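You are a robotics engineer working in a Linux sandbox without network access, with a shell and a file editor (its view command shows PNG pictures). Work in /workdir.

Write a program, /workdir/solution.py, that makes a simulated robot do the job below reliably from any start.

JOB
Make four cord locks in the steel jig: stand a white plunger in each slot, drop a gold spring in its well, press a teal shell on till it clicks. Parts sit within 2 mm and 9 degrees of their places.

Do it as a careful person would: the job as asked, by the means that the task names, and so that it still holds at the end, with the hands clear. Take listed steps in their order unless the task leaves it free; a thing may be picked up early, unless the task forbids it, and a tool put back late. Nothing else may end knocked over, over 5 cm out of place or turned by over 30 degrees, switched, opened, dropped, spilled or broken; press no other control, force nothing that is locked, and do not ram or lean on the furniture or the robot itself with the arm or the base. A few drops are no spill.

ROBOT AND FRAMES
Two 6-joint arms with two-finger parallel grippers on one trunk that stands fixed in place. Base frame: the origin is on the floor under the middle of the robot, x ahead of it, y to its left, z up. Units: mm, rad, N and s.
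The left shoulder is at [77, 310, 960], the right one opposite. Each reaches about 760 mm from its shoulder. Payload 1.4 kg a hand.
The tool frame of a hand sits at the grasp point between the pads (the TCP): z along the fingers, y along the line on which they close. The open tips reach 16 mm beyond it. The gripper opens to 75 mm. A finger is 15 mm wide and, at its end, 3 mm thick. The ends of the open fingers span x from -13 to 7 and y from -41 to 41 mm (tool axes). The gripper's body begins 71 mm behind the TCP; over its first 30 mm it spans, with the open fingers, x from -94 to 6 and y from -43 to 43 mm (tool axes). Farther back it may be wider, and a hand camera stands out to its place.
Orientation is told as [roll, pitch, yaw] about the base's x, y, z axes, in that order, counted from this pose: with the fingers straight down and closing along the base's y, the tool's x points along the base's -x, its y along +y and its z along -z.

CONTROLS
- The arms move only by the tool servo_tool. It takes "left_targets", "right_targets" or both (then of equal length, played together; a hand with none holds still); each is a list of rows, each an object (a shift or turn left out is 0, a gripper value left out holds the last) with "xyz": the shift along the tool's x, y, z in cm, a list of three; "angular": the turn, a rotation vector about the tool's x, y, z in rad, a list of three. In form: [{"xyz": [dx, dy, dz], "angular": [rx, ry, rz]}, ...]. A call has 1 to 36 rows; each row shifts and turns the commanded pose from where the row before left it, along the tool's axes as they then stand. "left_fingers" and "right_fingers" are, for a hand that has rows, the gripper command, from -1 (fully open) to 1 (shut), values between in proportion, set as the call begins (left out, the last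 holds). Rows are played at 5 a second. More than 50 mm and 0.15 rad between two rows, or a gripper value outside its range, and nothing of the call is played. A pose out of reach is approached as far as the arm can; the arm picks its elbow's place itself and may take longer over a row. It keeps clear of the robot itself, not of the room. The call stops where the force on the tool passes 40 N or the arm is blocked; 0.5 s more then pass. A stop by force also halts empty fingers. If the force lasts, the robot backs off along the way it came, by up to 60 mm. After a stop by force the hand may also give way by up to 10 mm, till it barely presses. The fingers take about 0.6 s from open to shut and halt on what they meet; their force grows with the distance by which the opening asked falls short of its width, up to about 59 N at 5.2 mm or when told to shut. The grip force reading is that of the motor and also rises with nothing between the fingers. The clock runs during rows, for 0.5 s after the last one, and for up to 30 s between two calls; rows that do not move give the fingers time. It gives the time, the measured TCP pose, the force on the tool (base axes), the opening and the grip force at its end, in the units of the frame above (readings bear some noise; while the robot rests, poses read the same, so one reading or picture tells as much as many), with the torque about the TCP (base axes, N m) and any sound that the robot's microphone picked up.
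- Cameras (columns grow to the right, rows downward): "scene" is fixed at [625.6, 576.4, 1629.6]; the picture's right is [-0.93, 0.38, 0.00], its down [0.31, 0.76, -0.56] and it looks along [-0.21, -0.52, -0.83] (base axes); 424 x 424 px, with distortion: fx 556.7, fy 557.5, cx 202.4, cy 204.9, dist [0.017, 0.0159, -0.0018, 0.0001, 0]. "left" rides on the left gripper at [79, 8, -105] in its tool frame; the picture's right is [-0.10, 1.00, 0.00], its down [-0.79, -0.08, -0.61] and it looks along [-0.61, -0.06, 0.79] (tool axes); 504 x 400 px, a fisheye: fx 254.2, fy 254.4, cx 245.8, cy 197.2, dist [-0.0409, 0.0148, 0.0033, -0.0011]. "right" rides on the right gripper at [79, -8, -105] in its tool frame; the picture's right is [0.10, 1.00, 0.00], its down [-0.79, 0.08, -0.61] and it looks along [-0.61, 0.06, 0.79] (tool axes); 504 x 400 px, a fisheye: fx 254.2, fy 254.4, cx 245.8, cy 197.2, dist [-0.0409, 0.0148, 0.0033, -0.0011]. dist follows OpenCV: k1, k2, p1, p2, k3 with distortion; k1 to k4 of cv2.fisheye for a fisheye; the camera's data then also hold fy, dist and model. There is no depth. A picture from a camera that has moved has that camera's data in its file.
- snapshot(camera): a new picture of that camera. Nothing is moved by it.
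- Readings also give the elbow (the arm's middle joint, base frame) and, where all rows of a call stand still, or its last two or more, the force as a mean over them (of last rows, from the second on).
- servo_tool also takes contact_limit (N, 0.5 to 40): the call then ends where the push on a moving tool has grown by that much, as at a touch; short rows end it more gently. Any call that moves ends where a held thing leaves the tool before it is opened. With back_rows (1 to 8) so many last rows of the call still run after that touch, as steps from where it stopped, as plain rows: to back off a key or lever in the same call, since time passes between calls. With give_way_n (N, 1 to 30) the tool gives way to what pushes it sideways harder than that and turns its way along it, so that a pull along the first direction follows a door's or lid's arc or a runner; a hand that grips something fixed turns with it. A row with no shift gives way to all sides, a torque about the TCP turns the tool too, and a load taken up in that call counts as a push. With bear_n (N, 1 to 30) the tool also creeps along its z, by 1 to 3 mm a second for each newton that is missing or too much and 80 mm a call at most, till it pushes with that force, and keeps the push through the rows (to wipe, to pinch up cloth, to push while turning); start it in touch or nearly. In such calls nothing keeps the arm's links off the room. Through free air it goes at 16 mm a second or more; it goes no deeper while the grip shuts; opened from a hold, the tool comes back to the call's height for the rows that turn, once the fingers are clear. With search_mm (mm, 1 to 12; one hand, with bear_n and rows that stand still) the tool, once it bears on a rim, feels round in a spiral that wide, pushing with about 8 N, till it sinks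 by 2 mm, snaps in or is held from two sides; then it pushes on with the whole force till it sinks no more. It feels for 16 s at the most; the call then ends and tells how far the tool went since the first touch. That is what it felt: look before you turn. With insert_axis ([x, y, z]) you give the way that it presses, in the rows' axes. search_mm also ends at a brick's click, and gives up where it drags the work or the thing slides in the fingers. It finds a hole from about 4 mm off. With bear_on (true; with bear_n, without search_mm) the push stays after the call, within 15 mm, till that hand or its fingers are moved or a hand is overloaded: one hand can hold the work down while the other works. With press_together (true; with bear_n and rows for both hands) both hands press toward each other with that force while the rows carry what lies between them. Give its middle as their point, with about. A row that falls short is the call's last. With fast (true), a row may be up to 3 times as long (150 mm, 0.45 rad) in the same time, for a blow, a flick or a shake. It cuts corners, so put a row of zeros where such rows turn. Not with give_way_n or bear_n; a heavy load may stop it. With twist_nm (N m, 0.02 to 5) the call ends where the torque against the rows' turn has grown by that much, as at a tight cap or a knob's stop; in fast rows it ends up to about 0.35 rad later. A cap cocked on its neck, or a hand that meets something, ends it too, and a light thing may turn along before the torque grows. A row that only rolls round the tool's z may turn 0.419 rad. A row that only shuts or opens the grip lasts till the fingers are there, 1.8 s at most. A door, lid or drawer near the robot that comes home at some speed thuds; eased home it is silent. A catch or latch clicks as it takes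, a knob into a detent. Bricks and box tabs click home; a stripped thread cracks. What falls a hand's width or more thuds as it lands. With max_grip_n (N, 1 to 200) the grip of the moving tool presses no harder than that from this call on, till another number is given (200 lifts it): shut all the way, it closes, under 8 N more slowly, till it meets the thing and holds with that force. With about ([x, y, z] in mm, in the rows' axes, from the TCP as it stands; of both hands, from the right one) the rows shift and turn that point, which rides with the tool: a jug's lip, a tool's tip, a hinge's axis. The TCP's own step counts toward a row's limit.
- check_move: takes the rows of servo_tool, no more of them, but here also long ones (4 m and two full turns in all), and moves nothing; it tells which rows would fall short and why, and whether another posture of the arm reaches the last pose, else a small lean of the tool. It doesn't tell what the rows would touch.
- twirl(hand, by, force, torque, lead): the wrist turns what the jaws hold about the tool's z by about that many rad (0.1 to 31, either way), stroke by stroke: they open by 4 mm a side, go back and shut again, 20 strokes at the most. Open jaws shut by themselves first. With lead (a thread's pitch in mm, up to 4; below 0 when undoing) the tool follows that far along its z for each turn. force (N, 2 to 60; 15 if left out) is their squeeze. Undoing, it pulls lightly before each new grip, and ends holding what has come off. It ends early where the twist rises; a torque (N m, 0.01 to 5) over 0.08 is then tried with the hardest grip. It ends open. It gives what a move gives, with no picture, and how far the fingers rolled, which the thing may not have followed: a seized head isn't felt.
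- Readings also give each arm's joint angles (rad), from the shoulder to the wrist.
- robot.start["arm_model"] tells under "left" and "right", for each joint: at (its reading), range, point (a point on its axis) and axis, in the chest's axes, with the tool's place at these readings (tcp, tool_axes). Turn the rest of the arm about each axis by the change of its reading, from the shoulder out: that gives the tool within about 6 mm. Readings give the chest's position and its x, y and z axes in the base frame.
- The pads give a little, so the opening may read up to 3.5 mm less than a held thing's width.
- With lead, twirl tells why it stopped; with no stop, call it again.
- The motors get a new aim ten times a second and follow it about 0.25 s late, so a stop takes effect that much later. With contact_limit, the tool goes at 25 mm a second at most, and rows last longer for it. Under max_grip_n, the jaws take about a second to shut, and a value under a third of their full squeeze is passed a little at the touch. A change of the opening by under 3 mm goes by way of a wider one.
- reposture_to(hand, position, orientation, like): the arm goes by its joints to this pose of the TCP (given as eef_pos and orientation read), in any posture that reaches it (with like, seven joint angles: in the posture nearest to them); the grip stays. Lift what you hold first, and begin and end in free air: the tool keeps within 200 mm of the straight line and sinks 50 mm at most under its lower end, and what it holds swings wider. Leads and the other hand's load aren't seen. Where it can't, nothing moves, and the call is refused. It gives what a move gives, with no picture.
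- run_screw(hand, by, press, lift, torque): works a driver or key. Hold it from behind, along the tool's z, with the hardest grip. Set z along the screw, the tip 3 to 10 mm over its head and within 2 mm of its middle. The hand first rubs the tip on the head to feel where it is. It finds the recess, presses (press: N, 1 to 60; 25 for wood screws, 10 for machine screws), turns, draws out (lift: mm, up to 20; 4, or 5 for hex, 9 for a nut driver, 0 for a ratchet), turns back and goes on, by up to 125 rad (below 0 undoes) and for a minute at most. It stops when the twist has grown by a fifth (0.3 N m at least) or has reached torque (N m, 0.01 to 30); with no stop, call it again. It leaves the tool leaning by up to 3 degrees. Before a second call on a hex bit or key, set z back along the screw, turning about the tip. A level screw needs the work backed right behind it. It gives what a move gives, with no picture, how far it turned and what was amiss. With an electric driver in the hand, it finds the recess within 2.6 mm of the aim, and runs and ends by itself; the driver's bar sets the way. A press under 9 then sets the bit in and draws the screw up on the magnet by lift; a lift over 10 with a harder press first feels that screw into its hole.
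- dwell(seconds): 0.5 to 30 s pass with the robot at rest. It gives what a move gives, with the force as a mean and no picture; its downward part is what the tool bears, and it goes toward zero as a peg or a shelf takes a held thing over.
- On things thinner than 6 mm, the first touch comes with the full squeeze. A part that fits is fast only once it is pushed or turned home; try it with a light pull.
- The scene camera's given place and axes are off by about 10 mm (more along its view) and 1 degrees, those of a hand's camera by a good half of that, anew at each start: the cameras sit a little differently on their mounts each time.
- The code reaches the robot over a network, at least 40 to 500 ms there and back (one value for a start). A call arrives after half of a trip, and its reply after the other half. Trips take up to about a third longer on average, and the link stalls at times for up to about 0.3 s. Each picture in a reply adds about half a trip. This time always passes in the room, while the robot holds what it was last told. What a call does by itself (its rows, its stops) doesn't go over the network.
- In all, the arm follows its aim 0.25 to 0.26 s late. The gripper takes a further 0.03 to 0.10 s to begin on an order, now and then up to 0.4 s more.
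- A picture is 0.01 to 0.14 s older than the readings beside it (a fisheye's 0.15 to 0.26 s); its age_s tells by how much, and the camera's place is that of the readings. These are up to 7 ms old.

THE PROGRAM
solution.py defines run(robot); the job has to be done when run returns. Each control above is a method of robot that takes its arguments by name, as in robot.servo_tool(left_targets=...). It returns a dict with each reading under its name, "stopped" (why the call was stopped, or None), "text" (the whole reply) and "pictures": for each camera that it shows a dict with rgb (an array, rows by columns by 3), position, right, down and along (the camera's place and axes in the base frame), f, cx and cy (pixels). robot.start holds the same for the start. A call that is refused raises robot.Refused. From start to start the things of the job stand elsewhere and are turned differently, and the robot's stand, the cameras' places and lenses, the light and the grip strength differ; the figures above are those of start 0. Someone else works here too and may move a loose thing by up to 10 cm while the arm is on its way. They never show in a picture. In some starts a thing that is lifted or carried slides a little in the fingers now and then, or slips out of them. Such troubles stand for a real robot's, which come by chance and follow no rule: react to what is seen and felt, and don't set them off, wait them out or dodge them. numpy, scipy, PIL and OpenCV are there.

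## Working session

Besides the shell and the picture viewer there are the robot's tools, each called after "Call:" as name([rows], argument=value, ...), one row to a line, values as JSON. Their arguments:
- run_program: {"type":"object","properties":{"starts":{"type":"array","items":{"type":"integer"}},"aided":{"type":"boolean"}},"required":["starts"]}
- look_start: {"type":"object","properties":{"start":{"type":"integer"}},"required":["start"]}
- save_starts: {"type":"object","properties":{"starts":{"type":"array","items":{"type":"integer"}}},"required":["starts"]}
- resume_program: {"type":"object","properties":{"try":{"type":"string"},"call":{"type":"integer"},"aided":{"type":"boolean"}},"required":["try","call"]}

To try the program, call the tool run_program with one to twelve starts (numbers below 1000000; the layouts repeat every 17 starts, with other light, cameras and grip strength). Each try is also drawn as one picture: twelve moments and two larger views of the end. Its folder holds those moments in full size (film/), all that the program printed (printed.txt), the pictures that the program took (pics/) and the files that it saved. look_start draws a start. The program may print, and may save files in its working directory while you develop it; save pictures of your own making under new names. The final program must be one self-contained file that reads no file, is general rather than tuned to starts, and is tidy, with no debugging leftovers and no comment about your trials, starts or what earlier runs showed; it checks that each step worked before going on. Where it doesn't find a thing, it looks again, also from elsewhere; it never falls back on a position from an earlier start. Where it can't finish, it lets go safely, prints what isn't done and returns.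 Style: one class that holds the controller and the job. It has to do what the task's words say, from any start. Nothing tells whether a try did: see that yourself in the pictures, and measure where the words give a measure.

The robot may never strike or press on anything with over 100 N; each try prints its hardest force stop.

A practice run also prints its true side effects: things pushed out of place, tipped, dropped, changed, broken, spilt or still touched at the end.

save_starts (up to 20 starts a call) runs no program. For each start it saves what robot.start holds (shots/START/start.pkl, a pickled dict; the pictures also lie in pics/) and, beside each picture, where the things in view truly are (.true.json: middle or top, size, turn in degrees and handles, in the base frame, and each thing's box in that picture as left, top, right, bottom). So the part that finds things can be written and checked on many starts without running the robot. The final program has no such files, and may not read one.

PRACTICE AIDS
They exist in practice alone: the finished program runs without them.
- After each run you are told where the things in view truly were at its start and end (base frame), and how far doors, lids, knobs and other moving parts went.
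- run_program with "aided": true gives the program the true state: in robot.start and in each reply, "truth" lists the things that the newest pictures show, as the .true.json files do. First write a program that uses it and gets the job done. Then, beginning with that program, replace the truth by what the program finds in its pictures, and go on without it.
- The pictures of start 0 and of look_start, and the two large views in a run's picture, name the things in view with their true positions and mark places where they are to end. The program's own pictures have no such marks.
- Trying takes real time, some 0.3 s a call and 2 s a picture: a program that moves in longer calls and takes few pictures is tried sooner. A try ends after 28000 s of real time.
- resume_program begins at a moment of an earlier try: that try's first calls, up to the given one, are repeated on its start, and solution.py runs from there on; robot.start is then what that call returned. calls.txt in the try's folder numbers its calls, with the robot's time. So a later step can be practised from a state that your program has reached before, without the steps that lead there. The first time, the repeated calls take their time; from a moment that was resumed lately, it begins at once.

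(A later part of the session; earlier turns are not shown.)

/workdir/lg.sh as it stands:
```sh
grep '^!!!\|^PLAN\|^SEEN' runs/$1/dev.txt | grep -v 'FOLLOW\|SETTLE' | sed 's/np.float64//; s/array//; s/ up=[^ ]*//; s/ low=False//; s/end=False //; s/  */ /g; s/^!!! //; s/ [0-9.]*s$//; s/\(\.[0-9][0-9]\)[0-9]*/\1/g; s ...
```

```bash
cd /workdir && cat src/a_head.py src/b_core.py src/f_motion.py; diff -r src_bak7 src
```

```text
"""Assemble four cord locks in the steel jig, guided by the hand cameras.

Lengths are in mm and angles in rad. A pose is a pair (position, 3x3 axes). "Read" poses are what
the motors report; "true" poses are the filter's estimate of where the hand really is.
"""
from contextlib import suppress
from functools import cache, partial
from itertools import permutations, product
from types import SimpleNamespace

import cv2
import numpy as np
from scipy import ndimage
from scipy.spatial import Delaunay
from scipy.spatial.transform import Rotation

HANDS = ("left", "right")
SIDE = {"left": 1.0, "right": -1.0}
JOINTS = [0, 1, 3, 4, 5, 6]
UP = np.array([0.0, 0.0, 1.0])
BOX = np.array([[-0.5, -0.5, 0.0], [0.5, 0.5, 1.0]])  # corners of a unit box that stands on the origin
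FINGERS_DOWN = np.diag([-1.0, 1.0, -1.0])
MAX_OPENING = 75.0
TIP = 16.0  # how far the fingertips reach beyond the TCP
GRIP = np.array([1.0, 0.0, 13.0])  # the point between the fingertips by which a part is held
LAG = 1.5  # how far over its command the tool comes to rest in free air
TRAVEL = 128.0  # height of the TCP over the table between fixtures
TILT = SimpleNamespace(least=-0.58, easy=0.17, most=0.93)  # beyond these ends the gripper meets the table
TILTS = (TILT.least, -0.35, -0.15, 0.0, TILT.easy, 0.26, 0.35, 0.44, 0.53, 0.61, 0.68, 0.76, 0.84)  # tilting lengthens the reach
TRUNK = SimpleNamespace(low=160.0, high=135.0, step=100.0)  # the least x of the gripper, under and over a step in height
ELBOW = SimpleNamespace(least=0.55, travel=0.8, good=1.05)  # a nearly straight arm is unsteady
TABLE_GUESS = 740.0  # only the starting value of the filter

# Length, width, height, and the places of the slots or pockets.
POCKETS = [(x, y) for x in (-30.0, 30.0) for y in (-24.0, 24.0)]
FIXTURES = {
    "jig": (188.0, 44.0, 20.6, [(x, 0.0) for x in (-69.0, -23.0, 23.0, 69.0)]),
    "plunger": (110.0, 84.0, 18.0, POCKETS),
    "spring": (140.0, 30.0, 18.0, [(x, 0.0) for x in (-54.0, -18.0, 18.0, 54.0)]),
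    "shell": (110.0, 84.0, 18.0, POCKETS),
}

# Length, width and height of a part, and the depth of its pocket.
PARTS = {"plunger": (26.0, 6.0, 19.0, 6.0), "spring": (4.0, 4.0, 16.0, 6.0), "shell": (35.0, 11.0, 24.0, 7.0)}
SEATED = {"plunger": -5.5, "spring": 2.4, "shell": 0.2}  # height of a fitted part's foot over the jig's top
ENTRY = {"plunger": 0.0, "spring": 13.5, "shell": 18.4}  # the same height where it begins to go on
RELEASE = {"plunger": -5.5, "spring": 10.0, "shell": 0.2}  # and where it is let go
# Where a part is held, over its foot: by its faces, and by its ends, where the fingers must pass its round shoulders.
GRIP_HEIGHT = {"plunger": (14.0, 14.0), "spring": (13.5, 13.5), "shell": (18.0, 15.0)}
# By how much the fingers open wider than a part and are set off its middle: as a rule, then where space is tight.
LEEWAYS = ((11.0, 0.0), (11.0, 4.5), (11.0, -4.5), (4.0, 0.0), (4.0, 4.5), (4.0, -4.5))
REGRIP = 1.5  # the cost of setting a part down and gripping it anew
# Aims at a slot, ahead of the hand and to its side, in the order in which they are tried.
PECKS = ((0, 0), (0, 0), (1.5, 0), (0, 1), (0, -1), (-1.5, 0), (3, 0), (-3, 0), (0, 2), (0, -2), (4.5, 0), (-4.5, 0))

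# How square a part's outline is, the radius of its rim, and its dark openings: for each the way that
# it faces, its middle, and two steps from there to the lighter material around it.
SHAPES = {
    "plunger": (4.5, 0.7, [((0, y, 0), (x, 3 * y, 3.4), (4.6, 0, 0), (0, 0, 4.6)) for x in (-7.3, 7.3) for y in (-1, 1)]
                + [((0, 0, 1), (0, 0, 9.0), (4.5, 0, 0), (7, 0, 0))]),
    "spring": (6.0, 0.5, []),
    "shell": (2.6, 4.0, [((0, y, 0), (x, 5 * y, 0), (5.2, 0, 0), (0, 0, 5.2)) for x in (-7.3, 7.3) for y in (-1, 1)]
              + [((0, y, 0), (0, 5 * y, z), (2.5, 0, 0), (3.5, 0, 0)) for z in (-5.5, -7.5) for y in (-1, 1)]
              + [((0, 0, -1), (x, 0, -11), (0, 4.8, 0), (4, 4.8, 0)) for x in (-6, 0, 6)]),
}
EDGE_TRUST = {"plunger": 0.9, "spring": 0.15, "shell": 0.4}  # how much a loose part's outline counts beside its colour
LIKENESS = {"plunger": 1.2, "spring": 0.3, "shell": 0.8}  # the score from which pictures show a part
SEEN = {"spring": 0.2, "shell": 0.6}  # the same for one picture of a fitted part; a plunger is checked by its depth
PATIENCE = 16  # steps that are spent on one part

FLIPS = np.outer([0, np.pi], np.eye(6)[5])  # a trial pose as it is, and with head and foot exchanged
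CHART = 900  # the charts of the table reach this far ahead and to either side
CLUTTER = 80.0  # the greatest height that is allowed for other things on the table

# Places (x, y, z) and headings from which the left hand looks over the table; the right one mirrors them.
LOOKOUTS = ((300, 280, 900, 0.2), (400, 200, 880, 0.0), (330, 60, 880, -0.5), (260, 60, 900, 0.3))
MORE_LOOKOUTS = ((470, 200, 900, -0.5), (480, 290, 900, 0.0), (470, 80, 900, 0.3), (400, 340, 900, -0.8),
                 (350, 180, 900, 0.8), (280, 180, 900, -0.8), (420, 0, 900, -0.9), (450, 160, 950, 0.0))
SLOT = (28.5, 8.5)  # mouth of a slot in the jig
SIGHT = 480.0  # farthest distance at which a fixture is measured

# A fixture's top edges, foot edges and slot edges: their weights, and by how many pixels blur and
# glare may shift them outward, all alike and side by side.
EDGE_WEIGHT = (1.0, 0.1, 0.5)
EDGE_BIAS = ((0.4, 0.15), (0.5, 0.5), (0.5, 0.4))

# Filter state: for each arm its camera mount, joint offsets, sag and a local remainder;
# then x, y and yaw of each fixture, and the table's height.
ARM_SPREAD = np.r_[[2.0] * 3, [0.008] * 3, [0.03] * 6, [0.01] * 4, [0.8] * 3, [0.004] * 3]
ARM_STATE = {"left": np.arange(0, 22), "right": np.arange(22, 44)}
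FIXTURE_STATE = {name: np.arange(44 + 3 * i, 47 + 3 * i) for i, name in enumerate(FIXTURES)}
TABLE_STATE = 56


def turn(vector):
    """Rotation matrix of a rotation vector."""
    return cv2.Rodrigues(np.asarray(vector, float))[0]


def turn_of(matrix):
    """Rotation vector of a rotation matrix."""
    return Rotation.from_matrix(matrix).as_rotvec()


def tool_axes(heading, tilt=0.0):
    """Fingers down, the camera looking toward heading, the tips swung that way by tilt."""
    return turn(heading * UP) @ turn([0.0, -tilt, 0.0]) @ FINGERS_DOWN


def grip_pose(point, heading, tilt):
    """The tool's pose that has its gripping point here."""
    axes = tool_axes(heading, tilt)
    return point - axes @ GRIP, axes


def raised(pose, height):
    return pose[0] + height * UP, pose[1]


def unit(vectors):
    return vectors / (np.linalg.norm(vectors, axis=-1, keepdims=True) + 1e-12)


def compose(frame, pose):
    """A pose that is told in a frame, in that frame's own surroundings."""
    return frame[0] + frame[1] @ pose[0], frame[1] @ pose[1]


def relative(pose, frame):
    """A pose told in another pose's frame."""
    return frame[1].T @ (pose[0] - frame[0]), frame[1].T @ pose[1]


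def distance(pose, other):
    """How far apart two poses are, with a turn counted at a lever of 200 mm."""
    return np.linalg.norm(pose[0] - other[0]) + 200 * np.linalg.norm(turn_of(pose[1] @ other[1].T))


def outline(length, width, step=4.0):
    """Points on a level rectangle about the origin, with their tangents and outward normals."""
    points, tangents, normals = [], [], []
    for axis, half, offset in ((0, length / 2, width / 2), (1, width / 2, length / 2)):
        for sign in (-1.0, 1.0):
            tangent, normal = np.eye(3)[axis], sign * np.eye(3)[1 - axis]
            for along in np.linspace(2 - half, half - 2, max(2, int(2 * half / step))):
                points.append(along * tangent + offset * normal)
                tangents.append(tangent)
                normals.append(normal)
    return np.array(points), np.array(tangents), np.array(normals)


@cache
def part_shape(name, count=20):
    """A part as a flat ring with tangents, widened by a ball and by a thickness, and the points of its openings."""
    (length, width, height, _), (squareness, rounding, openings) = PARTS[name], SHAPES[name]
    angles = np.linspace(0, 2 * np.pi, 2000)
    curve = np.c_[np.cos(angles), 0 * angles, np.sin(angles)]
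    curve = np.sign(curve) * np.abs(curve) ** (2 / squareness) * (np.array([length, width, height]) / 2 - rounding)
    way = np.cumsum(np.linalg.norm(np.diff(curve, axis=0), axis=1))
    index = np.searchsorted(way, (np.arange(count) + 0.5) * way[-1] / count)
    marks = [(facing, middle, *np.add(middle, steps), *np.subtract(middle, steps)) for facing, middle, *steps in openings]
    return (curve[index], unit(curve[index + 1] - curve[index]), rounding, np.array([0, width / 2 - rounding, 0]),
            np.reshape(marks, (-1, 6, 3)))


def extent(name, direction):
    """How far a part reaches from its middle in a direction that is told in its own axes."""
    ring, _, rounding, flat, _ = part_shape(name)
    return (ring @ direction).max() + abs(flat @ direction) + rounding


def heading_of(vector):
    return np.arctan2(vector[1], vector[0])


def trial_pose(trial):
    """The pose of a trial, which holds a part's middle, then its yaw, lean and spin."""
    return trial[:3], Rotation.from_euler("ZXY", trial[3:]).as_matrix()


def finger_thickness(z):
    """Thickness of a finger's front face at the tool's z."""
    return np.interp(z, [-55.0, -13.0, TIP], [24.4, 6.5, 1.3])


def finger_back(z):
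    """The tool's x of a finger's sloping back at the tool's z; its front is at 7."""
    return np.interp(z, [-71.0, TIP], [-94.0, -6.0])


@cache
def gripper_shape(opening):
    """Points on the fingers, the gripper's body and its camera, with a margin that grows outward."""
    fingers = [(x, sign * (opening / 2 + y), z) for z in np.r_[TIP:-14:-3, -20:-72:-10]
               for x in np.linspace(finger_back(z), 7, 7) for y in (0, finger_thickness(z) + 0.7) for sign in (-1, 1)]
    body = product(np.linspace(-98, 8, 8), np.linspace(-46, 46, 11), (-51, -71, -105))
    camera = [(x, y, z) for x, z in ((30, -105), (50, -105), (66, -92), (79, -92), (90, -105), (92, -118))
              for y in np.linspace(-24, 24, 7)]
    return np.array([*fingers, *body, *camera]) * [1.04, 1.04, 1.0]


def sample(image, pixels):
    """Bilinear samples of an image at an array of (column, row) pairs."""
    flat = np.asarray(pixels, np.float32).reshape(-1, pixels.shape[-2], 2)
    values = cv2.remap(image, flat[..., 0], flat[..., 1], cv2.INTER_LINEAR, borderMode=cv2.BORDER_REPLICATE)
    return values.reshape(pixels.shape[:-1] + image.shape[2:])


def edge_field(image, blur):
    """Doubled direction of the colour edges as two channels; weak edges count less."""
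    smooth = cv2.GaussianBlur(image, (0, 0), blur)
    gx, gy = (cv2.Sobel(smooth, cv2.CV_32F, dx, 1 - dx) / 8 for dx in (1, 0))
    xx, yy, xy = (gx * gx).sum(-1), (gy * gy).sum(-1), (gx * gy).sum(-1)
    return np.stack([xx - yy, 2 * xy], -1) / (xx + yy + 30.0)[..., None]


def part_colour(name, colours, plate):
    """Which of these colours may be the named part's, seen against a plate of that colour."""
    red, green, blue = np.moveaxis(colours * (plate.mean() + 20) / (plate + 20), -1, 0)
    if name == "shell":
        return (green > 1.3 * red + 10) & (blue > red + 8) & (green > 0.8 * blue)
    if name == "spring":
        return (green > 1.25 * blue + 8) & (red > 0.9 * green) & (green > 0.68 * red)
    return (np.minimum(red, blue) > plate.mean() + 20) & (blue > 0.7 * red)


class Setback(Exception):
    """A step that did not work out."""
    steps = 1


class Impasse(Setback):
    """A setback that is unlikely to pass by trying again."""
    steps = 4


class CordLockJob:
    def __init__(self, robot):
        self.robot = robot
        self.reading = robot.start
        self.arms = {hand: self.build_arm(hand) for hand in HANDS}
        self.state = np.zeros(TABLE_STATE + 1)
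        self.state[TABLE_STATE] = TABLE_GUESS
        self.spread = np.diag(np.r_[ARM_SPREAD, ARM_SPREAD, np.ones(12), 6.0] ** 2)
        self.found, self.overviews = set(), []
        self.clutter = self.relief = None
        self.stages = [0] * 4
        self.stock = {name: [0, 1, 2, 3] for name in PARTS}
        self.stray = None  # about where a part is that is in no pocket, slot or hand
        self.setbacks, self.random = 0, np.random.default_rng(0)

    # ---------------------------------------------------------------- kinematics

    def build_arm(self, hand):
        start = self.robot.start
        model, chest = start["arm_model"][hand], np.array(start["chest position"])
        arm = SimpleNamespace(
            at=np.array(model["at"])[JOINTS], limits=np.array(model["range"])[JOINTS],
            points=np.array(model["point"])[JOINTS] + chest, axes=unit(np.array(model["axis"])[JOINTS]),
            tool=(np.array(model["tcp"]) + chest, Rotation.from_matrix(np.array(model["tool_axes"]).T).as_matrix()))
        (tcp, axes), joint_axes, arm.upright = self.chain(arm, np.array([0, 0, 1, 1, 1, 0]) * np.pi / 2)
        arm.limits[2, 0] = ELBOW.least
        arm.signs = np.sign([joint_axes[0, 2], joint_axes[4, 0], joint_axes[5, 2]])
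        arm.wrist = axes.T @ (np.r_[arm.upright[5, :2], arm.upright[4, 2]] - tcp)
        arm.held = arm.last_view = None
        arm.command = position, axes = self.read_pose(hand)
        picture = start["pictures"][hand]
        camera_axes = Rotation.from_matrix(np.array([picture[key] for key in ("right", "down", "along")]).T)
        arm.mount = axes.T @ (picture["position"] - position), axes.T @ camera_axes.as_matrix()
        return arm

    @staticmethod
    def chain(arm, angles):
        """The tool's pose at these joint angles, with each joint's axis and a point on it."""
        axes, shift, joint_axes, points = np.eye(3), np.zeros(3), [], []
        for axis, point, change in zip(arm.axes, arm.points, angles - arm.at):
            joint_axes.append(axes @ axis)
            points.append(axes @ point + shift)
            step = turn(axis * change)
            shift, axes = shift + axes @ (point - step @ point), axes @ step
        return (axes @ arm.tool[0] + shift, axes @ arm.tool[1]), np.array(joint_axes), np.array(points)

    def solve(self, hand, pose):
        """Joint angles for a pose, and the margin (rad) to the nearest limit; below 0 if out of reach."""
        arm = self.arms[hand]
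        base, shoulder, elbow, wrist, knuckle = arm.upright[:5]
        centre = pose[0] + pose[1] @ arm.wrist - base
        azimuth = np.arctan2(centre[1], centre[0])
        pitch, roll, spin = Rotation.from_matrix(turn(-azimuth * UP) @ pose[1] @ FINGERS_DOWN).as_euler("YXZ")
        drop, forearm = wrist[2] - knuckle[2], wrist - elbow
        out = np.hypot(*centre[:2]) - (shoulder[0] - base[0]) + drop * np.sin(pitch)
        up = centre[2] + base[2] - shoulder[2] + drop * np.cos(pitch)
        upper, lower = elbow[2] - shoulder[2], np.linalg.norm(forearm)
        cosine = (out ** 2 + up ** 2 - upper ** 2 - lower ** 2) / (2 * upper * lower)
        bend = np.arccos(np.clip(cosine, -1, 1))
        lean = np.arctan2(out, up) - np.arctan2(lower * np.sin(bend), upper + lower * np.cos(bend))
        fold = bend + np.arctan2(forearm[2], forearm[0])
        angles = np.array([azimuth * arm.signs[0], lean, fold, np.pi + pitch - lean - fold,
                           np.pi / 2 + roll * arm.signs[1], spin * arm.signs[2]])
        return angles, np.min(np.r_[angles - arm.limits[:, 0], arm.limits[:, 1] - angles]) - 0.03 - max(0.0, cosine - 1)

    def read_pose(self, hand):
        axes = Rotation.from_euler("xyz", self.reading[hand + "_orientation"]).as_matrix() @ FINGERS_DOWN
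        return np.array(self.reading[hand + "_eef_pos"], float), axes

    def posture(self, hand, read):
        """Joint angles of a read pose, and the weight's leverage on the four joints that sag."""
        angles = self.solve(hand, read)[0]
        (tcp, axes), joint_axes, points = self.chain(self.arms[hand], angles)
        weights = ((points[2], 1.5, 2), (points[3], 1.0, 3), (tcp + axes @ [-44.0, 0.0, -120.0], 1.0, 6))
        levers = [sum(mass * (centre - points[j]) for centre, mass, link in weights if link > j) for j in range(1, 5)]
        return angles, (np.cross(levers, -UP) * joint_axes[1:5]).sum(1) / 100

    def tool_at(self, hand, posture, state):
        """True pose of the tool in a posture, for one value of the filter's state."""
        errors = state[ARM_STATE[hand]]
        angles = posture[0] + errors[6:12] + np.r_[0, errors[12:16] * posture[1], 0]
        position, axes = compose(self.chain(self.arms[hand], angles)[0], (errors[:3], turn(errors[3:6])))
        return position + errors[16:19], turn(errors[19:22]) @ axes

    def camera_at(self, hand, posture, state):
        return compose(self.tool_at(hand, posture, state), self.arms[hand].mount)

    def true_pose(self, hand, read=None):
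        return self.tool_at(hand, self.posture(hand, read or self.read_pose(hand)), self.state)

    def read_for(self, hand, true):
        """What the motors will read when the tool truly has this pose."""
        read = true
        for _ in range(4):
            position, axes = self.true_pose(hand, read)
            model_position, model_axes = self.chain(self.arms[hand], self.solve(hand, read)[0])[0]
            read = model_position + true[0] - position, true[1] @ axes.T @ model_axes
        return read

    # ---------------------------------------------------------------- fixtures

    def fixture_pose(self, name, state=None):
        """Middle of a fixture's top face, and its axes."""
        state = self.state if state is None else state
        x, y, yaw = state[FIXTURE_STATE[name]]
        return np.array([x, y, state[TABLE_STATE] + FIXTURES[name][2]]), turn(yaw * UP)

    def seat(self, name, index, height=0.0):
        """The point this high over the mouth of a slot or pocket."""
        centre, axes = self.fixture_pose(name)
        return centre + axes @ np.r_[FIXTURES[name][3][index], height]

    def loosen(self, name, shift, angle):
        """Allow for a fixture having been nudged."""
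        index = FIXTURE_STATE[name]
        self.spread[index, index] += np.array([shift, shift, angle]) ** 2

    # ---------------------------------------------------------------- motion

    def play(self, hand, poses, opening=None, rest=1, **options):
        """Lead a hand through read poses, then let it rest."""
        arm, rows = self.arms[hand], []
        for before, after in zip([arm.command] + poses, poses):
            shift, axes = relative(after, before)
            rows.append({"xyz": (shift / 10).tolist(), "angular": turn_of(axes).tolist()})
        options[hand + "_targets"] = rows + [{"xyz": [0.0, 0.0, 0.0]}] * rest
        if opening is not None:
            options[hand + "_fingers"] = float(np.clip(1 - 2 * opening / MAX_OPENING, -1, 1))
        self.reading = self.robot.servo_tool(**options)
        arm.command = poses[-1] if poses else arm.command
        if self.reading["stopped"] or distance(arm.command, self.read_pose(hand)) > 35:
            arm.command = self.read_pose(hand)
        if arm.held and opening is None and self.reading[hand + "_opening"] < 1.0:
            self.stray, arm.held = self.foot(hand), None
            raise Setback(f"a part slipped out of the {hand} hand")
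        if self.reading["stopped"] and poses:
            raise Setback(f"the {hand} arm was stopped: {self.reading['stopped']}")

    def route(self, hand, goal, step=40.0):
        """Read poses from the last command to a goal: straight if near, else by the joints; a long way ends slowly."""
        arm, start = self.arms[hand], self.arms[hand].command
        first, last = self.solve(hand, start)[0], self.solve(hand, goal)[0]
        swing, shift = turn_of(start[1].T @ goal[1]), goal[0] - start[0]
        parts = np.linspace(0, 1, 2 + int(distance(start, goal) / min(step / 6, 2.5)))
        poses = [(start[0] + shift * part, start[1] @ turn(swing * part)) for part in parts]
        if np.abs(last - first).max() > 0.3 and (np.linalg.norm(shift[:2]) > 30 or np.linalg.norm(swing) > 0.3):
            for k in range(1, len(parts) - 1):
                position, axes = self.chain(arm, first + (last - first) * parts[k])[0]
                poses[k] = np.r_[position[:2], poses[k][0][2]], axes
        bends = np.abs(np.diff([self.solve(hand, pose)[0] for pose in poses], axis=0)).max(1)
        effort = np.cumsum([max(np.linalg.norm(a[0] - b[0]) / step, np.linalg.norm(turn_of(a[1].T @ b[1])) / 0.11, bend / 0.13)
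                            for a, b, bend in zip(poses, poses[1:], bends)])
        marks = np.linspace(0, effort[-1], int(effort[-1]) + 2)[1:]
        if distance(start, goal) > 25 and step > 10:
            marks = np.r_[marks[:-1], effort[-1] - np.array([0.4, 0.12, 0.0]) * marks[0]]
        return [poses[1 + min(np.searchsorted(effort, mark), len(effort) - 1)] for mark in marks]

    def go(self, hand, true, step=40.0, rest=2, **options):
        """Move to a true pose."""
        goal = self.read_for(hand, true)
        if self.solve(hand, goal)[1] < -0.03:
            raise Setback(f"a pose is out of the {hand} arm's reach")
        poses = self.route(hand, goal, step)
        while len(poses) > 32:
            self.play(hand, poses[:24], rest=0)
            poses = poses[24:]
        self.play(hand, poses, rest=rest, **options)
        if rest:  # the robot tacitly cuts a command short that would bring the arm too near to itself
            arm, position = self.arms[hand], self.read_pose(hand)[0]
            arm.command = position + np.clip(arm.command[0] - position, [-3.0, -3.0, -LAG], [3.0, 3.0, -LAG]), arm.command[1]

    def shift(self, hand, vector, step=5.0, **options):
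        """Shift a hand's command along a straight line."""
        position, axes = self.arms[hand].command
        count = int(np.linalg.norm(vector) / step) + 1
        self.play(hand, [(position + vector * k / count, axes) for k in range(1, count + 1)], **options)

    def steer(self, hand, true):
        """Shift the command by what the tool lacks of a true pose."""
        if self.push(hand) > 12:
            raise Setback(f"something is in the {hand} hand's way")
        goal = self.read_for(hand, true)
        position = self.arms[hand].command[0] + goal[0] - self.read_pose(hand)[0]
        self.play(hand, self.route(hand, (position, goal[1]), 5.0), rest=0)

    def lower(self, hand, true):
        """Sink to a true pose in short steps. The wrist takes out the sideways miss, as it sticks less than the arm."""
        arm = self.arms[hand]
        for _ in range(10):
            miss = np.clip(true[0] - self.true_pose(hand)[0], -2.5, 2.5)
            if miss[2] > -0.6 or self.push(hand) > 6:
                return
            _, axes, points = self.chain(arm, self.solve(hand, arm.command)[0])
            slopes = np.cross(axes[3:5], arm.command[0] - points[3:5])
            bends = 0.8 * np.linalg.solve(slopes.T[:2], miss[:2])
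            position = arm.command[0] + bends @ slopes + miss[2] * UP
            self.play(hand, [(position, turn(bends @ axes[3:5]) @ arm.command[1])], rest=0)

    def approach(self, hand, target, observe):
        """Come down onto a pose that moves with what is observed on the way."""
        self.steer(hand, raised(target(), 11.0))
        self.lower(hand, raised(target(), 5.0))
        observe()
        self.lower(hand, target())

    def study(self, hand, name):
        """Look at a fixture, and once more after a rest if the picture does not match."""
        if name not in (view := self.look(hand, name)).matched:
            self.play(hand, [], rest=5)
            view = self.look(hand, name)
        return view

    def watch(self, hand, name):
        if name not in self.study(hand, name).matched:
            raise Setback(f"the {name} fixture is not where it was")

    def overhead(self, hand, true):
        """The pose at travelling height over a true pose, drawn in as far as the reach requires."""
        position = np.r_[true[0][:2], self.state[TABLE_STATE] + TRAVEL]
        inward = unit((self.arms[hand].upright[0] - position) * [1, 1, 0])
        for _ in range(30):
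            angles, margin = self.solve(hand, self.read_for(hand, (position, true[1])))
            if angles[2] > ELBOW.travel and margin > -0.02:
                break
            position = position + 3 * inward
        return position, true[1]

    def rise(self, hand):
        """Leave a fixture upward."""
        if self.true_pose(hand)[0][2] < self.state[TABLE_STATE] + TRAVEL - 15:
            self.shift(hand, 25 * UP, step=13.0, rest=0)
            self.go(hand, self.overhead(hand, self.true_pose(hand)), rest=0)

    def park(self, hand):
        home = np.array([260.0, 460.0 * SIDE[hand], 980.0]), tool_axes(0.0)
        if distance(home, self.true_pose(hand)) > 80:
            self.rise(hand)
            self.go(hand, home, rest=0)

    def make_room(self, hand):
        for other in HANDS:
            if other != hand:
                self.park(other)

diff -r src_bak7/g_plan.py src/g_plan.py
44c44
<             level = centre[2] + extent(name, axes[2]) - height + GRIP_HEIGHT[name][endwise]
---
>             level = centre[2] + extent(name, axes[2]) - height + GRIP_HEIGHT[name][endwise] - abs(shift)
49,50c49,51
<             edge = edge[edge[:, 2] < edge[:, 2].min() + 1.5]
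<             if lift > 0.5 and edge[:, 2].min() > -1.2 or np.abs(edge @ ahead).min() > 0.6 * extent(name, ahead @ axes) + 0.3:
---
>             lowest = edge[:, 2].min()
>             edge = edge[edge[:, 2] < max(lowest + 1.5, abs(axes[2, 2]) * height / 2 - 4.5)]
>             if lift > 0.5 and lowest > -1.2 or np.abs(edge @ ahead).min() > 0.6 * extent(name, ahead @ axes) + 0.3:
diff -r src_bak7/h_steps.py src/h_steps.py
71,72c71,72
<         for _ in range(3):
<             self.play(hand, [], opening=0.0, rest=3)
---
>         for _ in range(3):  # a hard grip on a flat part would wedge it in its pocket and jolt the holder
>             self.play(hand, [], opening=0.0 if loose or name == "spring" else grip.span - 2.2, rest=3)
87a88
>         self.play(hand, [], opening=0.0, rest=2)
146c147
<     def tamp(self, slot):
---
>     def tamp(self, slot, trial):
151a153,154
>         span = PARTS["shell"][not endwise]
>         height = max(trial[2] - self.seat("jig", slot, PARTS["shell"][2] / 2)[2], 1.0) + GRIP_HEIGHT["shell"][endwise]
154c157
<             return grip_pose(self.seat("jig", slot, GRIP_HEIGHT["shell"][endwise] + over), self.yaw("jig") + angle, tilt)
---
>             return grip_pose(self.seat("jig", slot, height + over), self.yaw("jig") + angle, tilt)
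156c159
<         self.arrive(hand, "jig", partial(target, 0.0), PARTS["shell"][not endwise] + (7.0 if endwise else 19.0))
---
>         self.arrive(hand, "jig", partial(target, 0.0), span + (7.0 if endwise else 42.0))
159,161c162,166
<         self.approach(hand, partial(target, 2.0), partial(self.watch, hand, "jig"))
<         self.play(hand, [], opening=0.0, rest=5)
<         clicked = bool(self.reading.get("heard")) or self.press(hand, 26.0, 20.0)
---
>         self.approach(hand, partial(target, 0.0), partial(self.watch, hand, "jig"))
>         for opening in np.linspace(self.reading[hand + "_opening"], span - 2.2, 2 if endwise else 7)[1:]:
>             self.play(hand, [], opening=opening)
>         self.play(hand, [], opening=0.0, rest=3)
>         clicked = bool(self.reading.get("heard")) or self.reading[hand + "_opening"] < span + 1.5 and self.press(hand, 32.0, 20.0)
282a288,290
>             if (name, fixture) == ("shell", "jig") and min(abs(axes[2, 2]) + 0.2, abs(axes[0, 0])) > 0.9 and np.all(
>                     np.abs(offset - 8.5 * UP) < [5.0, 14.0, 4.5]):  # it hangs cocked on the plunger
>                 return fixture, index
285c293
<     def adopt(self, name, fixture, index):
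---
>     def adopt(self, name, trial, fixture, index):
289c297
<         elif name != "shell" or self.tamp(index):
---
>         elif name != "shell" or self.tamp(index, trial):
318c326
<             if (home := self.home_of(name, slots, trial)) and self.adopt(name, *home):
---
>             if (home := self.home_of(name, slots, trial)) and self.adopt(name, trial, *home):
```

```bash
cd /workdir && cat dev.py x14.py; for s in 130 132 136; do echo == $s; sh lg.sh 027_start$s | tail -50; done
```

```text
import pickle, time, traceback, copy
np.set_printoptions(suppress=True, linewidth=220, precision=2)
NM={'plunger':'white plunger','spring':'gold spring','shell':'teal shell'}
LOG=open('dev.txt','w',buffering=1); out=print
def print(*a): out(*(('!!!',) if str(a[0]).startswith(('Setback','Giving','Not done')) else ()),*a,file=LOG)
class Rec:
    def __init__(s, robot):
        s.r = robot; s.start = robot.start; s.Refused = robot.Refused; s.log = [('start', {}, robot.start)]; s.truth = robot.start.get('truth'); s.fix = {}
        s.things = {}; s.note(robot.start)
    def note(s, r):
        if r.get('truth'):
            s.truth = r['truth']
            for t in s.truth:
                if t['name'] not in NM.values() and t['name'] != 'cord lock shell':
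                    o = s.fix.get(t['name'])
                    if o and np.linalg.norm(np.subtract(o['centre'], t['centre'])) > 4: print('!!! MOVED', t['name'], o['centre'], o['yaw'], t['centre'], t['yaw'])
                    s.fix[t['name']] = t
    def __getattr__(s, name):
        def f(**k):
            r = getattr(s.r, name)(**k); q = dict(r); q['pictures'] = {c: {a: b for a, b in p.items() if a != 'rgb'} for c, p in (r.get('pictures') or {}).items()}
            s.log.append((name, k, q)); s.note(r)
            if name != 'snapshot':
                h = k.get('hand') or ('left' if 'left_targets' in k else 'right')
                print('   ', len(s.log) - 1, h[0], 't', r['time_s'], r[h + '_eef_pos'], 'F', r[h + '_contact_force'], 'op', r[h + '_opening'], r[h + '_grip_force'], r['stopped'] or '', r.get('heard') or '')
            return r
        return f
    def near(s, p, d=15):
        return [(t['name'][-6:], t['centre'], t['yaw'], t['tilt']) for t in s.truth or [] if t['name'] in NM.values() and np.linalg.norm(np.array(t['centre'])[:2] - p[:2]) < d]
class Dev(CordLockJob):
    def make_view(s, *a):
        v = CordLockJob.make_view(s, *a); v.n = len(s.robot.log) - 1; return v
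    def world(s, fx, pose):
        F = s.robot.fix.get('steel jig' if fx == 'jig' else fx + ' holder')
        if not F: return None
        y = np.radians(F['yaw']); y += np.pi * np.round((s.yaw(fx) - y) / np.pi)
        return compose((np.r_[F['centre'][:2], 740 + FIXTURES[fx][2]], turn(y * UP)), relative(pose, s.fixture_pose(fx)))
    def measure(s, v, target=None):
        t0 = time.process_time(); CordLockJob.measure(s, v, target); hand = v.hand; a = s.arms[hand]; tool = s.true_pose(hand, v.read); msg = ''
        if a.held and target in s.found:
            nm = a.held.name; c = compose(compose(tool, a.held.pose), (np.array([0, 0, PARTS[nm][2] / 2]), np.eye(3))); w = s.world(target, c)
            T = [t for t in s.robot.truth or [] if t['name'] == NM[nm]]
            msg = f'foot {relative(compose(tool, a.held.pose), s.fixture_pose(target))[0]}'
            if w and T:
                t = min(T, key=lambda t: np.linalg.norm(w[0] - t['centre'])); e = w[0] - t['centre']; hd = unit((tool[1] @ [-1, 0, 0]) * [1, 1, 0])
                msg += f" ERR {nm} {np.array([e @ hd, e @ np.cross(UP, hd), e[2]])} true {t['centre']} {t['yaw']} {t['tilt']}"
        elif target == 'jig': msg = str(s.robot.near(tool[0], 20))
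        print('  look', v.n, hand[0], target, ' '.join(f"{n[:3]}{'' if n in v.matched else '!'}:" + ','.join(f'{a:.2f}/{b:.1f}' for a, b in m) for n, m in v.seen.items()), f'{time.process_time()-t0:.1f}s', msg)
        s.notes.append(('look', v.n, hand, s.state.copy(), a.mount, a.command, s.spread.copy(), copy.deepcopy((s.stages, s.stock, a.held, s.found))))
        return v
    def plan(s, parts, slots):
        t0 = time.process_time(); part, g, slot, goal = p = CordLockJob.plan(s, parts, slots)
        print('PLAN', part.name, part.pocket, f'{g.hand} end={g.endwise} tilt={g.tilt} up={g.upright:.2f} op={g.opening} low={g.low} cost={g.cost:.2f}', 'slot', slot, goal if slot is not None else (goal[0], np.arctan2(-goal[1][1, 0], -goal[1][0, 0]).round(2)), f'{time.process_time()-t0:.1f}s'); return p
    def truth_near(s, name, p, d=40):
        T = {tuple(t['centre']): (t['centre'], t['yaw'], t['tilt']) for _, _, r in s.robot.log[-9:] for t in r.get('truth') or [] if t['name'] == NM[name]}
        return sorted([t for t in T.values() if np.linalg.norm(np.subtract(t[0], p)[:2]) < d], key=lambda t: np.linalg.norm(np.subtract(t[0], p)))[:2]
    def show(s, name, t):
        if t is None: return 'None'
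        fx = s.nearest_fixture(t[:3]); w = s.world(fx, trial_pose(t)) or trial_pose(t)
        return f"{w[0].round(1)} ang {np.degrees((t[3:] + np.pi) % (2 * np.pi) - np.pi).round()} tilt {np.degrees(np.arccos(np.clip(w[1][2, 2], -1, 1))):.0f} TRUE {s.truth_near(name, w[0])}"
    def inspect(s, name, slots, place, radius):
        n = len(s.robot.log); t0 = time.process_time(); sc, t = CordLockJob.inspect(s, name, slots, place, radius)
        ids = [i for i in range(n, len(s.robot.log)) if s.robot.log[i][0] == 'snapshot']; s.notes.append(('inspect', name, slots, place, radius, ids, sc, t))
        print('!!! INSPECT', name, place.round(), radius, ids, f'score {sc:.2f}', s.show(name, t), f'{time.process_time()-t0:.0f}s'); return sc, t
    def settle(s, name, t):
        t = CordLockJob.settle(s, name, t); print('!!! SETTLE', s.show(name, t)); return t
    def adopt(s, *a):
        ok = CordLockJob.adopt(s, *a)
        if ok: print('!!! ADOPTED', s.stages, s.stock)
        return ok
    def tamp(s, *a):
        ok = CordLockJob.tamp(s, *a); print('!!! TAMP', ok); return ok
    def refine(s, sights, name, trials, free, *a):
        sc, t = CordLockJob.refine(s, sights, name, trials, free, *a)
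        if free[0] == 0.8:
            other = [CordLockJob.refine(s, sights, name, s.standing_trial(name, 'jig', k, SEATED[name])[None], free)[0] for k in range(4) if s.stages[k] == list(PARTS).index(name) and np.linalg.norm(s.seat('jig', k)[:2] - t[:2]) > 20][:1]
            print('SEEN', name, sights[0].view.n, f'{sc:.2f}', np.round(other, 2), s.show(name, t))
        elif free[0] == 3.0: print('!!! FOLLOW', sights[0].view.n, sights[0].view.matched, f'{sc:.2f}', (t - trials[0])[:2], s.show(name, t))
        return sc, t
    def chart_clutter(s):
        CordLockJob.chart_clutter(s); s.notes.append(('clutter', s.clutter[::5, ::5].copy(), s.state.copy()))
def run(robot):
    r = Rec(robot); J = Dev(r); J.notes = []
    try: go(J, r)
    except Exception: print(traceback.format_exc())
    finally:
        print('END stages', J.stages, 'calls', len(r.log)); out('END stages', J.stages, 'calls', len(r.log))
        pickle.dump(r.log, open('log.pkl', 'wb')); pickle.dump(J.notes, open('notes.pkl', 'wb'))
def go(J,r):
    rng=np.random.default_rng(int(abs(r.start['left_eef_pos'][0])*10)); fit=J.fit_part; play=J.play; complete=J.complete
    todo={'plunger':[],'spring':[],'shell':['near','near','near']}; count={n:0 for n in PARTS}
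    def play2(*a,**k):
        if len(r.log)>1100: raise KeyError('cap')
        return play(*a,**k)
    def complete2(*a):
        try: complete(*a)
        except Exception: print('!!!',traceback.format_exc()); raise
    def fit_part(h,slot,ang):
        held=J.arms[h].held; name=held.name; done=sum(st>list(PARTS).index(name) for st in J.stages)
        if not todo[name] or done<count[name]: return fit(h,slot,ang)
        what=todo[name].pop(); count[name]=done+1
        if what=='holder': J.shift(h,rng.uniform(0,35)*UP,step=15)
        else:
            A=tool_axes(J.yaw('jig')+ang,held.tilt); P=lambda d=rng.uniform(3,30) if what!='near' else rng.uniform(2,9),e=np.r_[rng.normal(0,1.2,2),0]: e+J.seat('jig',slot,ENTRY[name]+d)-A@held.pose[0]
            if what=='table':
                Q=0.5*(P()+J.true_pose(h)[0])+np.r_[rng.uniform(-30,30,2),0]; Q[2]=rng.uniform(825,860); J.travel(h,(Q,A)); J.go(h,(Q,A))
            else:
                J.travel(h,(P(),A)); J.look(h,'jig'); J.go(h,(P()+15*UP,A)); J.look(h,'jig'); J.approach(h,lambda:(P(),A),lambda:J.look(h,'jig'))
        J.stray=J.foot(h); J.arms[h].held=None; print('!!! DROP',what,name,J.stray,len(r.log))
        J.shift(h,np.r_[rng.normal(0,1,2),8],opening=J.reading[h+'_opening']+14,rest=5)
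        raise Setback('dropped')
    J.fit_part=fit_part; J.play=play2; J.complete=complete2; J.run()
== 130
PLAN plunger 0 right end=True tilt=0.53 op=37 cost=0.68 slot 0 4.71
PLAN plunger 2 right end=True tilt=0.44 op=37 cost=0.49 slot 1 4.71
PLAN plunger 3 left tilt=0.53 op=17 cost=0.28 slot 2 3.14
PLAN plunger 1 left tilt=0.44 op=17 cost=0.16 slot 3 3.14
PLAN spring 3 left tilt=0.35 op=15 cost=0.07 slot 3 3.92
PLAN spring 2 right tilt=0.35 op=15 cost=0.07 slot 2 5.49
PLAN spring 1 right tilt=0.26 op=15 cost=0.02 slot 1 5.49
PLAN spring 0 right tilt=0.17 op=15 cost=0.00 slot 0 4.71
PLAN shell 2 right tilt=0.53 op=22 cost=0.36 slot 3 0
DROP near shell [511.15 9.37 782.78] 375
Setback: dropped.
INSPECT shell [511. 9. 783.] 100 [380, 384] score 1.25 [511.7 9.1 775. ] ang [-90. 16. 3.] tilt 16 TRUE [([511, 9, 775], -91, 13)]
TAMP True
ADOPTED [2, 2, 2, 3] {'plunger': [], 'spring': [], 'shell': [0, 1, 3]}
PLAN shell 0 right tilt=0.44 op=22 cost=0.19 slot 2 0
DROP near shell [513.4 -36.34 787.3 ] 442
Setback: dropped.
INSPECT shell [513. -36. 787.] 100 [446, 450] score 1.10 [504.9 -34.5 781. ] ang [ 89. -41. 166.] tilt 137 TRUE [([504, -36, 782], -90, 39)]
TAMP False
PLAN shell None right end=True tilt=0.26 op=46 cost=0.59 slot None (([422.26, -2.97, 768.17]), (2.15))
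Setback: the fingers closed to 0.2 mm on a shell.
INSPECT shell [504. -35. 782.] 100 [508, 512] score 1.03 [519.3 -37.5 772.4] ang [83. 2. 6.] tilt 6 TRUE [([518, -37, 773], -89, 13)]
TAMP False
PLAN shell None right tilt=0.44 op=22 cost=0.40 slot None (([403.44, 39.16, 771.04]), (0.14))
INSPECT shell [412. 42. 748.] 100 [581, 585, 589, 593] score 1.30 [416.5 43.4 758.6] ang [10. -2. 2.] tilt 3 TRUE [([416, 43, 758], -171, 0)]
PLAN shell None right tilt=0.53 op=22 cost=0.34 slot 2 0
Setback: a shell does not go in at slot 3.
INSPECT shell [583. -88. 739.] 100 [1029, 1033] score 0.99 [583.8 -88.4 757. ] ang [31. 2. -1.] tilt 2 TRUE [([583, -89, 758], -152, 0)]
PLAN shell None right tilt=0.44 op=22 cost=0.46 slot 2 0
Traceback (most recent call last):
Giving up: 'cap'.
== 132
PLAN plunger 1 left tilt=0.17 op=17 cost=0.02 slot 1 3.14
PLAN plunger 3 left tilt=0.17 op=17 cost=0.03 slot 0 3.14
PLAN plunger 0 left tilt=0.17 op=17 cost=0.02 slot 2 0
PLAN plunger 2 left tilt=0.17 op=17 cost=0.03 slot 3 0
PLAN spring 3 left tilt=0.17 op=15 cost=0.00 slot 1 3.92
PLAN spring 2 left tilt=0.17 op=15 cost=0.00 slot 0 3.92
Setback: the spring fixture is not where it was.
PLAN spring 1 left tilt=0.35 op=15 cost=0.09 slot 3 5.49
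PLAN spring 2 left tilt=0.17 op=15 cost=0.00 slot 0 3.92
PLAN spring 0 left tilt=0.17 op=15 cost=0.01 slot 2 4.71
PLAN shell 2 left tilt=0.35 op=22 cost=0.07 slot 0 3.14
DROP near shell [217.06 221.69 783.77] 377
Setback: dropped.
INSPECT shell [217. 222. 784.] 100 [381, 385, 389, 393] score 1.12 [235.8 220.4 775.3] ang [-102. 3. -10.] tilt 10 TRUE [([235, 219, 774], -104, 0)]
TAMP False
PLAN shell None left tilt=0.35 op=22 cost=0.18 slot None (([406.84, 36.44, 772.14]), (-1.13))
INSPECT shell [409. 29. 742.] 100 [483, 487, 491, 495] score 1.14 [424.2 22. 752.2] ang [-66. 2. 1.] tilt 2 TRUE [([425, 20, 752], 114, 0)]
PLAN shell None left tilt=0.17 op=22 cost=0.02 slot 1 3.14
PLAN shell 3 left tilt=0.35 op=22 cost=0.07 slot 3 0
DROP near shell [240.45 361.06 784.98] 573
Setback: dropped.
INSPECT shell [240. 361. 785.] 100 [577, 579, 583, 587] score 1.36 [250.3 359.2 771. ] ang [ 69. 61. -177.] tilt 119 TRUE [([250, 360, 770], 73, 117)]
PLAN shell None left end=True tilt=0.17 op=46 cost=0.44 slot None (([339.89, 9.48, 765.64]), (-1.82))
INSPECT shell [338. 0. 758.] 100 [625, 629, 633, 637] score 1.79 [351.9 -3.2 745.5] ang [114. 97. 50.] tilt 94 TRUE [([352, -4, 746], -16, 90)]
PLAN shell None left end=True tilt=-0.58 op=46 low=True cost=1.94 slot None (([353.09, 39.31, 758.94]), (-0.93))
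INSPECT shell [361. 27. 747.] 100 [680, 684, 688, 692] score 1.33 [374.5 20. 751.6] ang [-143. 2. 2.] tilt 2 TRUE [([375, 19, 752], -146, 0)]
PLAN shell None left tilt=0.17 op=22 cost=0.06 slot 2 0
PLAN shell 0 left tilt=0.17 op=22 cost=0.00 slot 0 3.14
DROP near shell [217.51 222.7 784.46] 771
Setback: dropped.
INSPECT shell [218. 223. 784.] 100 [775, 779, 783, 787] score 1.23 [246.2 217. 781.1] ang [-99. -23. 7.] tilt 24 TRUE [([246, 217, 782], -101, 37)]
TAMP False
PLAN shell None left tilt=0 op=22 cost=0.11 slot None (([251.1 , 159.02, 774.72]), (-1.29))
Setback: the fingers closed to 0.1 mm on a shell.
Traceback (most recent call last):
Giving up: row 1 steps farther than a row can; nothing moved.
Not done: slot 1 lacks its shell.
Not done: slot 4 lacks its shell.
== 136
PLAN plunger None right end=True tilt=0.44 op=37 cost=0.45 slot 0 4.71
PLAN plunger 2 left tilt=0 op=17 cost=0.07 slot None (([450.99, 79.9 , 768.9 ]), (-0.1))
INSPECT plunger [450. 81. 741.] 100 [215, 219, 223, 227] score 1.97 [438.3 69.2 750.7] ang [-4. 4. -1.] tilt 4 TRUE [([437, 70, 749], -6, 0)]
PLAN plunger None right end=True tilt=0.53 op=37 cost=0.57 slot 1 4.71
PLAN plunger 3 left tilt=0.35 op=17 cost=0.08 slot None (([506.88, 61.62, 766.93]), (-0.48))
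INSPECT plunger [508. 61. 740.] 100 [323, 327, 331] score 1.84 [495.4 47.5 751. ] ang [153. -1. 2.] tilt 2 TRUE [([495, 48, 749], -29, 0)]
PLAN plunger None right end=True tilt=0.53 op=37 cost=0.57 slot 2 4.71
PLAN plunger 1 left end=True tilt=0.84 op=37 cost=1.21 slot 3 4.71
PLAN spring 3 left tilt=0.84 op=15 cost=0.90 slot 2 3.92
PLAN spring 1 right tilt=0.84 op=15 cost=0.96 slot 0 4.71
PLAN spring 2 left tilt=0.76 op=15 cost=0.70 slot 3 3.92
PLAN spring 0 right tilt=0.76 op=15 cost=0.71 slot 1 4.71
PLAN shell 0 right end=True tilt=0.61 op=46 cost=0.69 slot 3 4.71
DROP near shell [609.2 -41.63 782.42] 611
Setback: dropped.
INSPECT shell [609. -42. 782.] 100 [615, 619] score 1.51 [554.8 -47.8 746. ] ang [ -62. 84. -146.] tilt 95 TRUE [([555, -48, 746], -33, 90)]
Setback: no way is found to bring a shell to the jig.
INSPECT shell [571. -32. 745.] 100 [623, 627] score 1.67 [555.5 -48.2 745.8] ang [108. 95. 39.] tilt 94 TRUE [([555, -48, 746], -33, 90)]
Setback: no way is found to bring a shell to the jig.
INSPECT shell [572. -32. 745.] 100 [631, 635] score 1.67 [555.9 -48.1 745.5] ang [-32. 83. 178.] tilt 97 TRUE [([555, -48, 746], -33, 90)]
Setback: no way is found to bring a shell to the jig.
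INSPECT shell [572. -32. 744.] 100 [639, 643] score 1.65 [555.2 -47.9 746.2] ang [ -67. 84. -144.] tilt 95 TRUE [([555, -48, 746], -33, 90)]
Setback: no way is found to bring a shell to the jig.
PLAN shell 1 right end=True tilt=0.44 op=46 cost=1.52 slot 0 4.71
PLAN shell 2 right end=True tilt=0.53 op=46 cost=0.57 slot 2 4.71
DROP near shell [611.72 -89.79 779.77] 723
Setback: dropped.
INSPECT shell [612. -90. 780.] 100 [727, 731] score 1.57 [555.8 -46.5 745.1] ang [-32. 86. 180.] tilt 94 TRUE [([555, -48, 746], -33, 90)]
INSPECT shell [573. -31. 744.] 20 [735, 739] score 1.63 [556.5 -47.7 745. ] ang [64. 93. 83.] tilt 90 TRUE [([555, -48, 746], -33, 90)]
Setback: no way is found to bring a shell to the jig.
INSPECT shell [573. -32. 744.] 100 [743, 747] score 1.66 [555.9 -48.2 745.5] ang [99. 95. 48.] tilt 94 TRUE [([555, -48, 746], -33, 90)]
Setback: no way is found to bring a shell to the jig.
INSPECT shell [572. -32. 745.] 100 [751, 755] score 1.67 [555.8 -48.1 745.8] ang [125. 95. 22.] tilt 95 TRUE [([555, -48, 746], -33, 90)]
Setback: no way is found to bring a shell to the jig.
INSPECT shell [572. -32. 745.] 100 [759, 763] score 1.65 [556. -48. 745.7] ang [69. 94. 79.] tilt 91 TRUE [([555, -48, 746], -33, 90)]
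Setback: no way is found to bring a shell to the jig.
PLAN shell 3 right end=True tilt=0.44 op=46 cost=0.89 slot 1 4.71
Setback: no shell is seen at slot 2.
INSPECT shell [ 612. -134. 761.] 100 [844, 848] score 1.38 [553.9 -47.8 745.1] ang [180. 95. -24.] tilt 94 TRUE [([554, -48, 746], -34, 90)]
INSPECT shell [571. -32. 744.] 20 [852, 856] score 1.65 [555. -47.9 745.7] ang [70. 94. 77.] tilt 91 TRUE [([554, -48, 746], -34, 90)]
Setback: no way is found to bring a shell to the jig.
INSPECT shell [572. -32. 745.] 100 [860, 864] score 1.71 [555. -48. 745.4] ang [121. 95. 25.] tilt 95 TRUE [([554, -48, 746], -34, 90)]
Setback: no way is found to bring a shell to the jig.
INSPECT shell [572. -32. 745.] 100 [868, 872] score 1.69 [555.1 -47.8 745.4] ang [ -74. 85. -139.] tilt 93 TRUE [([554, -48, 746], -34, 90)]
Setback: no way is found to bring a shell to the jig.
INSPECT shell [572. -32. 745.] 100 [876, 880] score 1.69 [555. -47.9 745.7] ang [100. 94. 47.] tilt 93 TRUE [([554, -48, 746], -34, 90)]
Setback: no way is found to bring a shell to the jig.
Not done: slot 2 lacks its shell.
Not done: slot 3 lacks its shell.
Not done: slot 4 lacks its shell.
```

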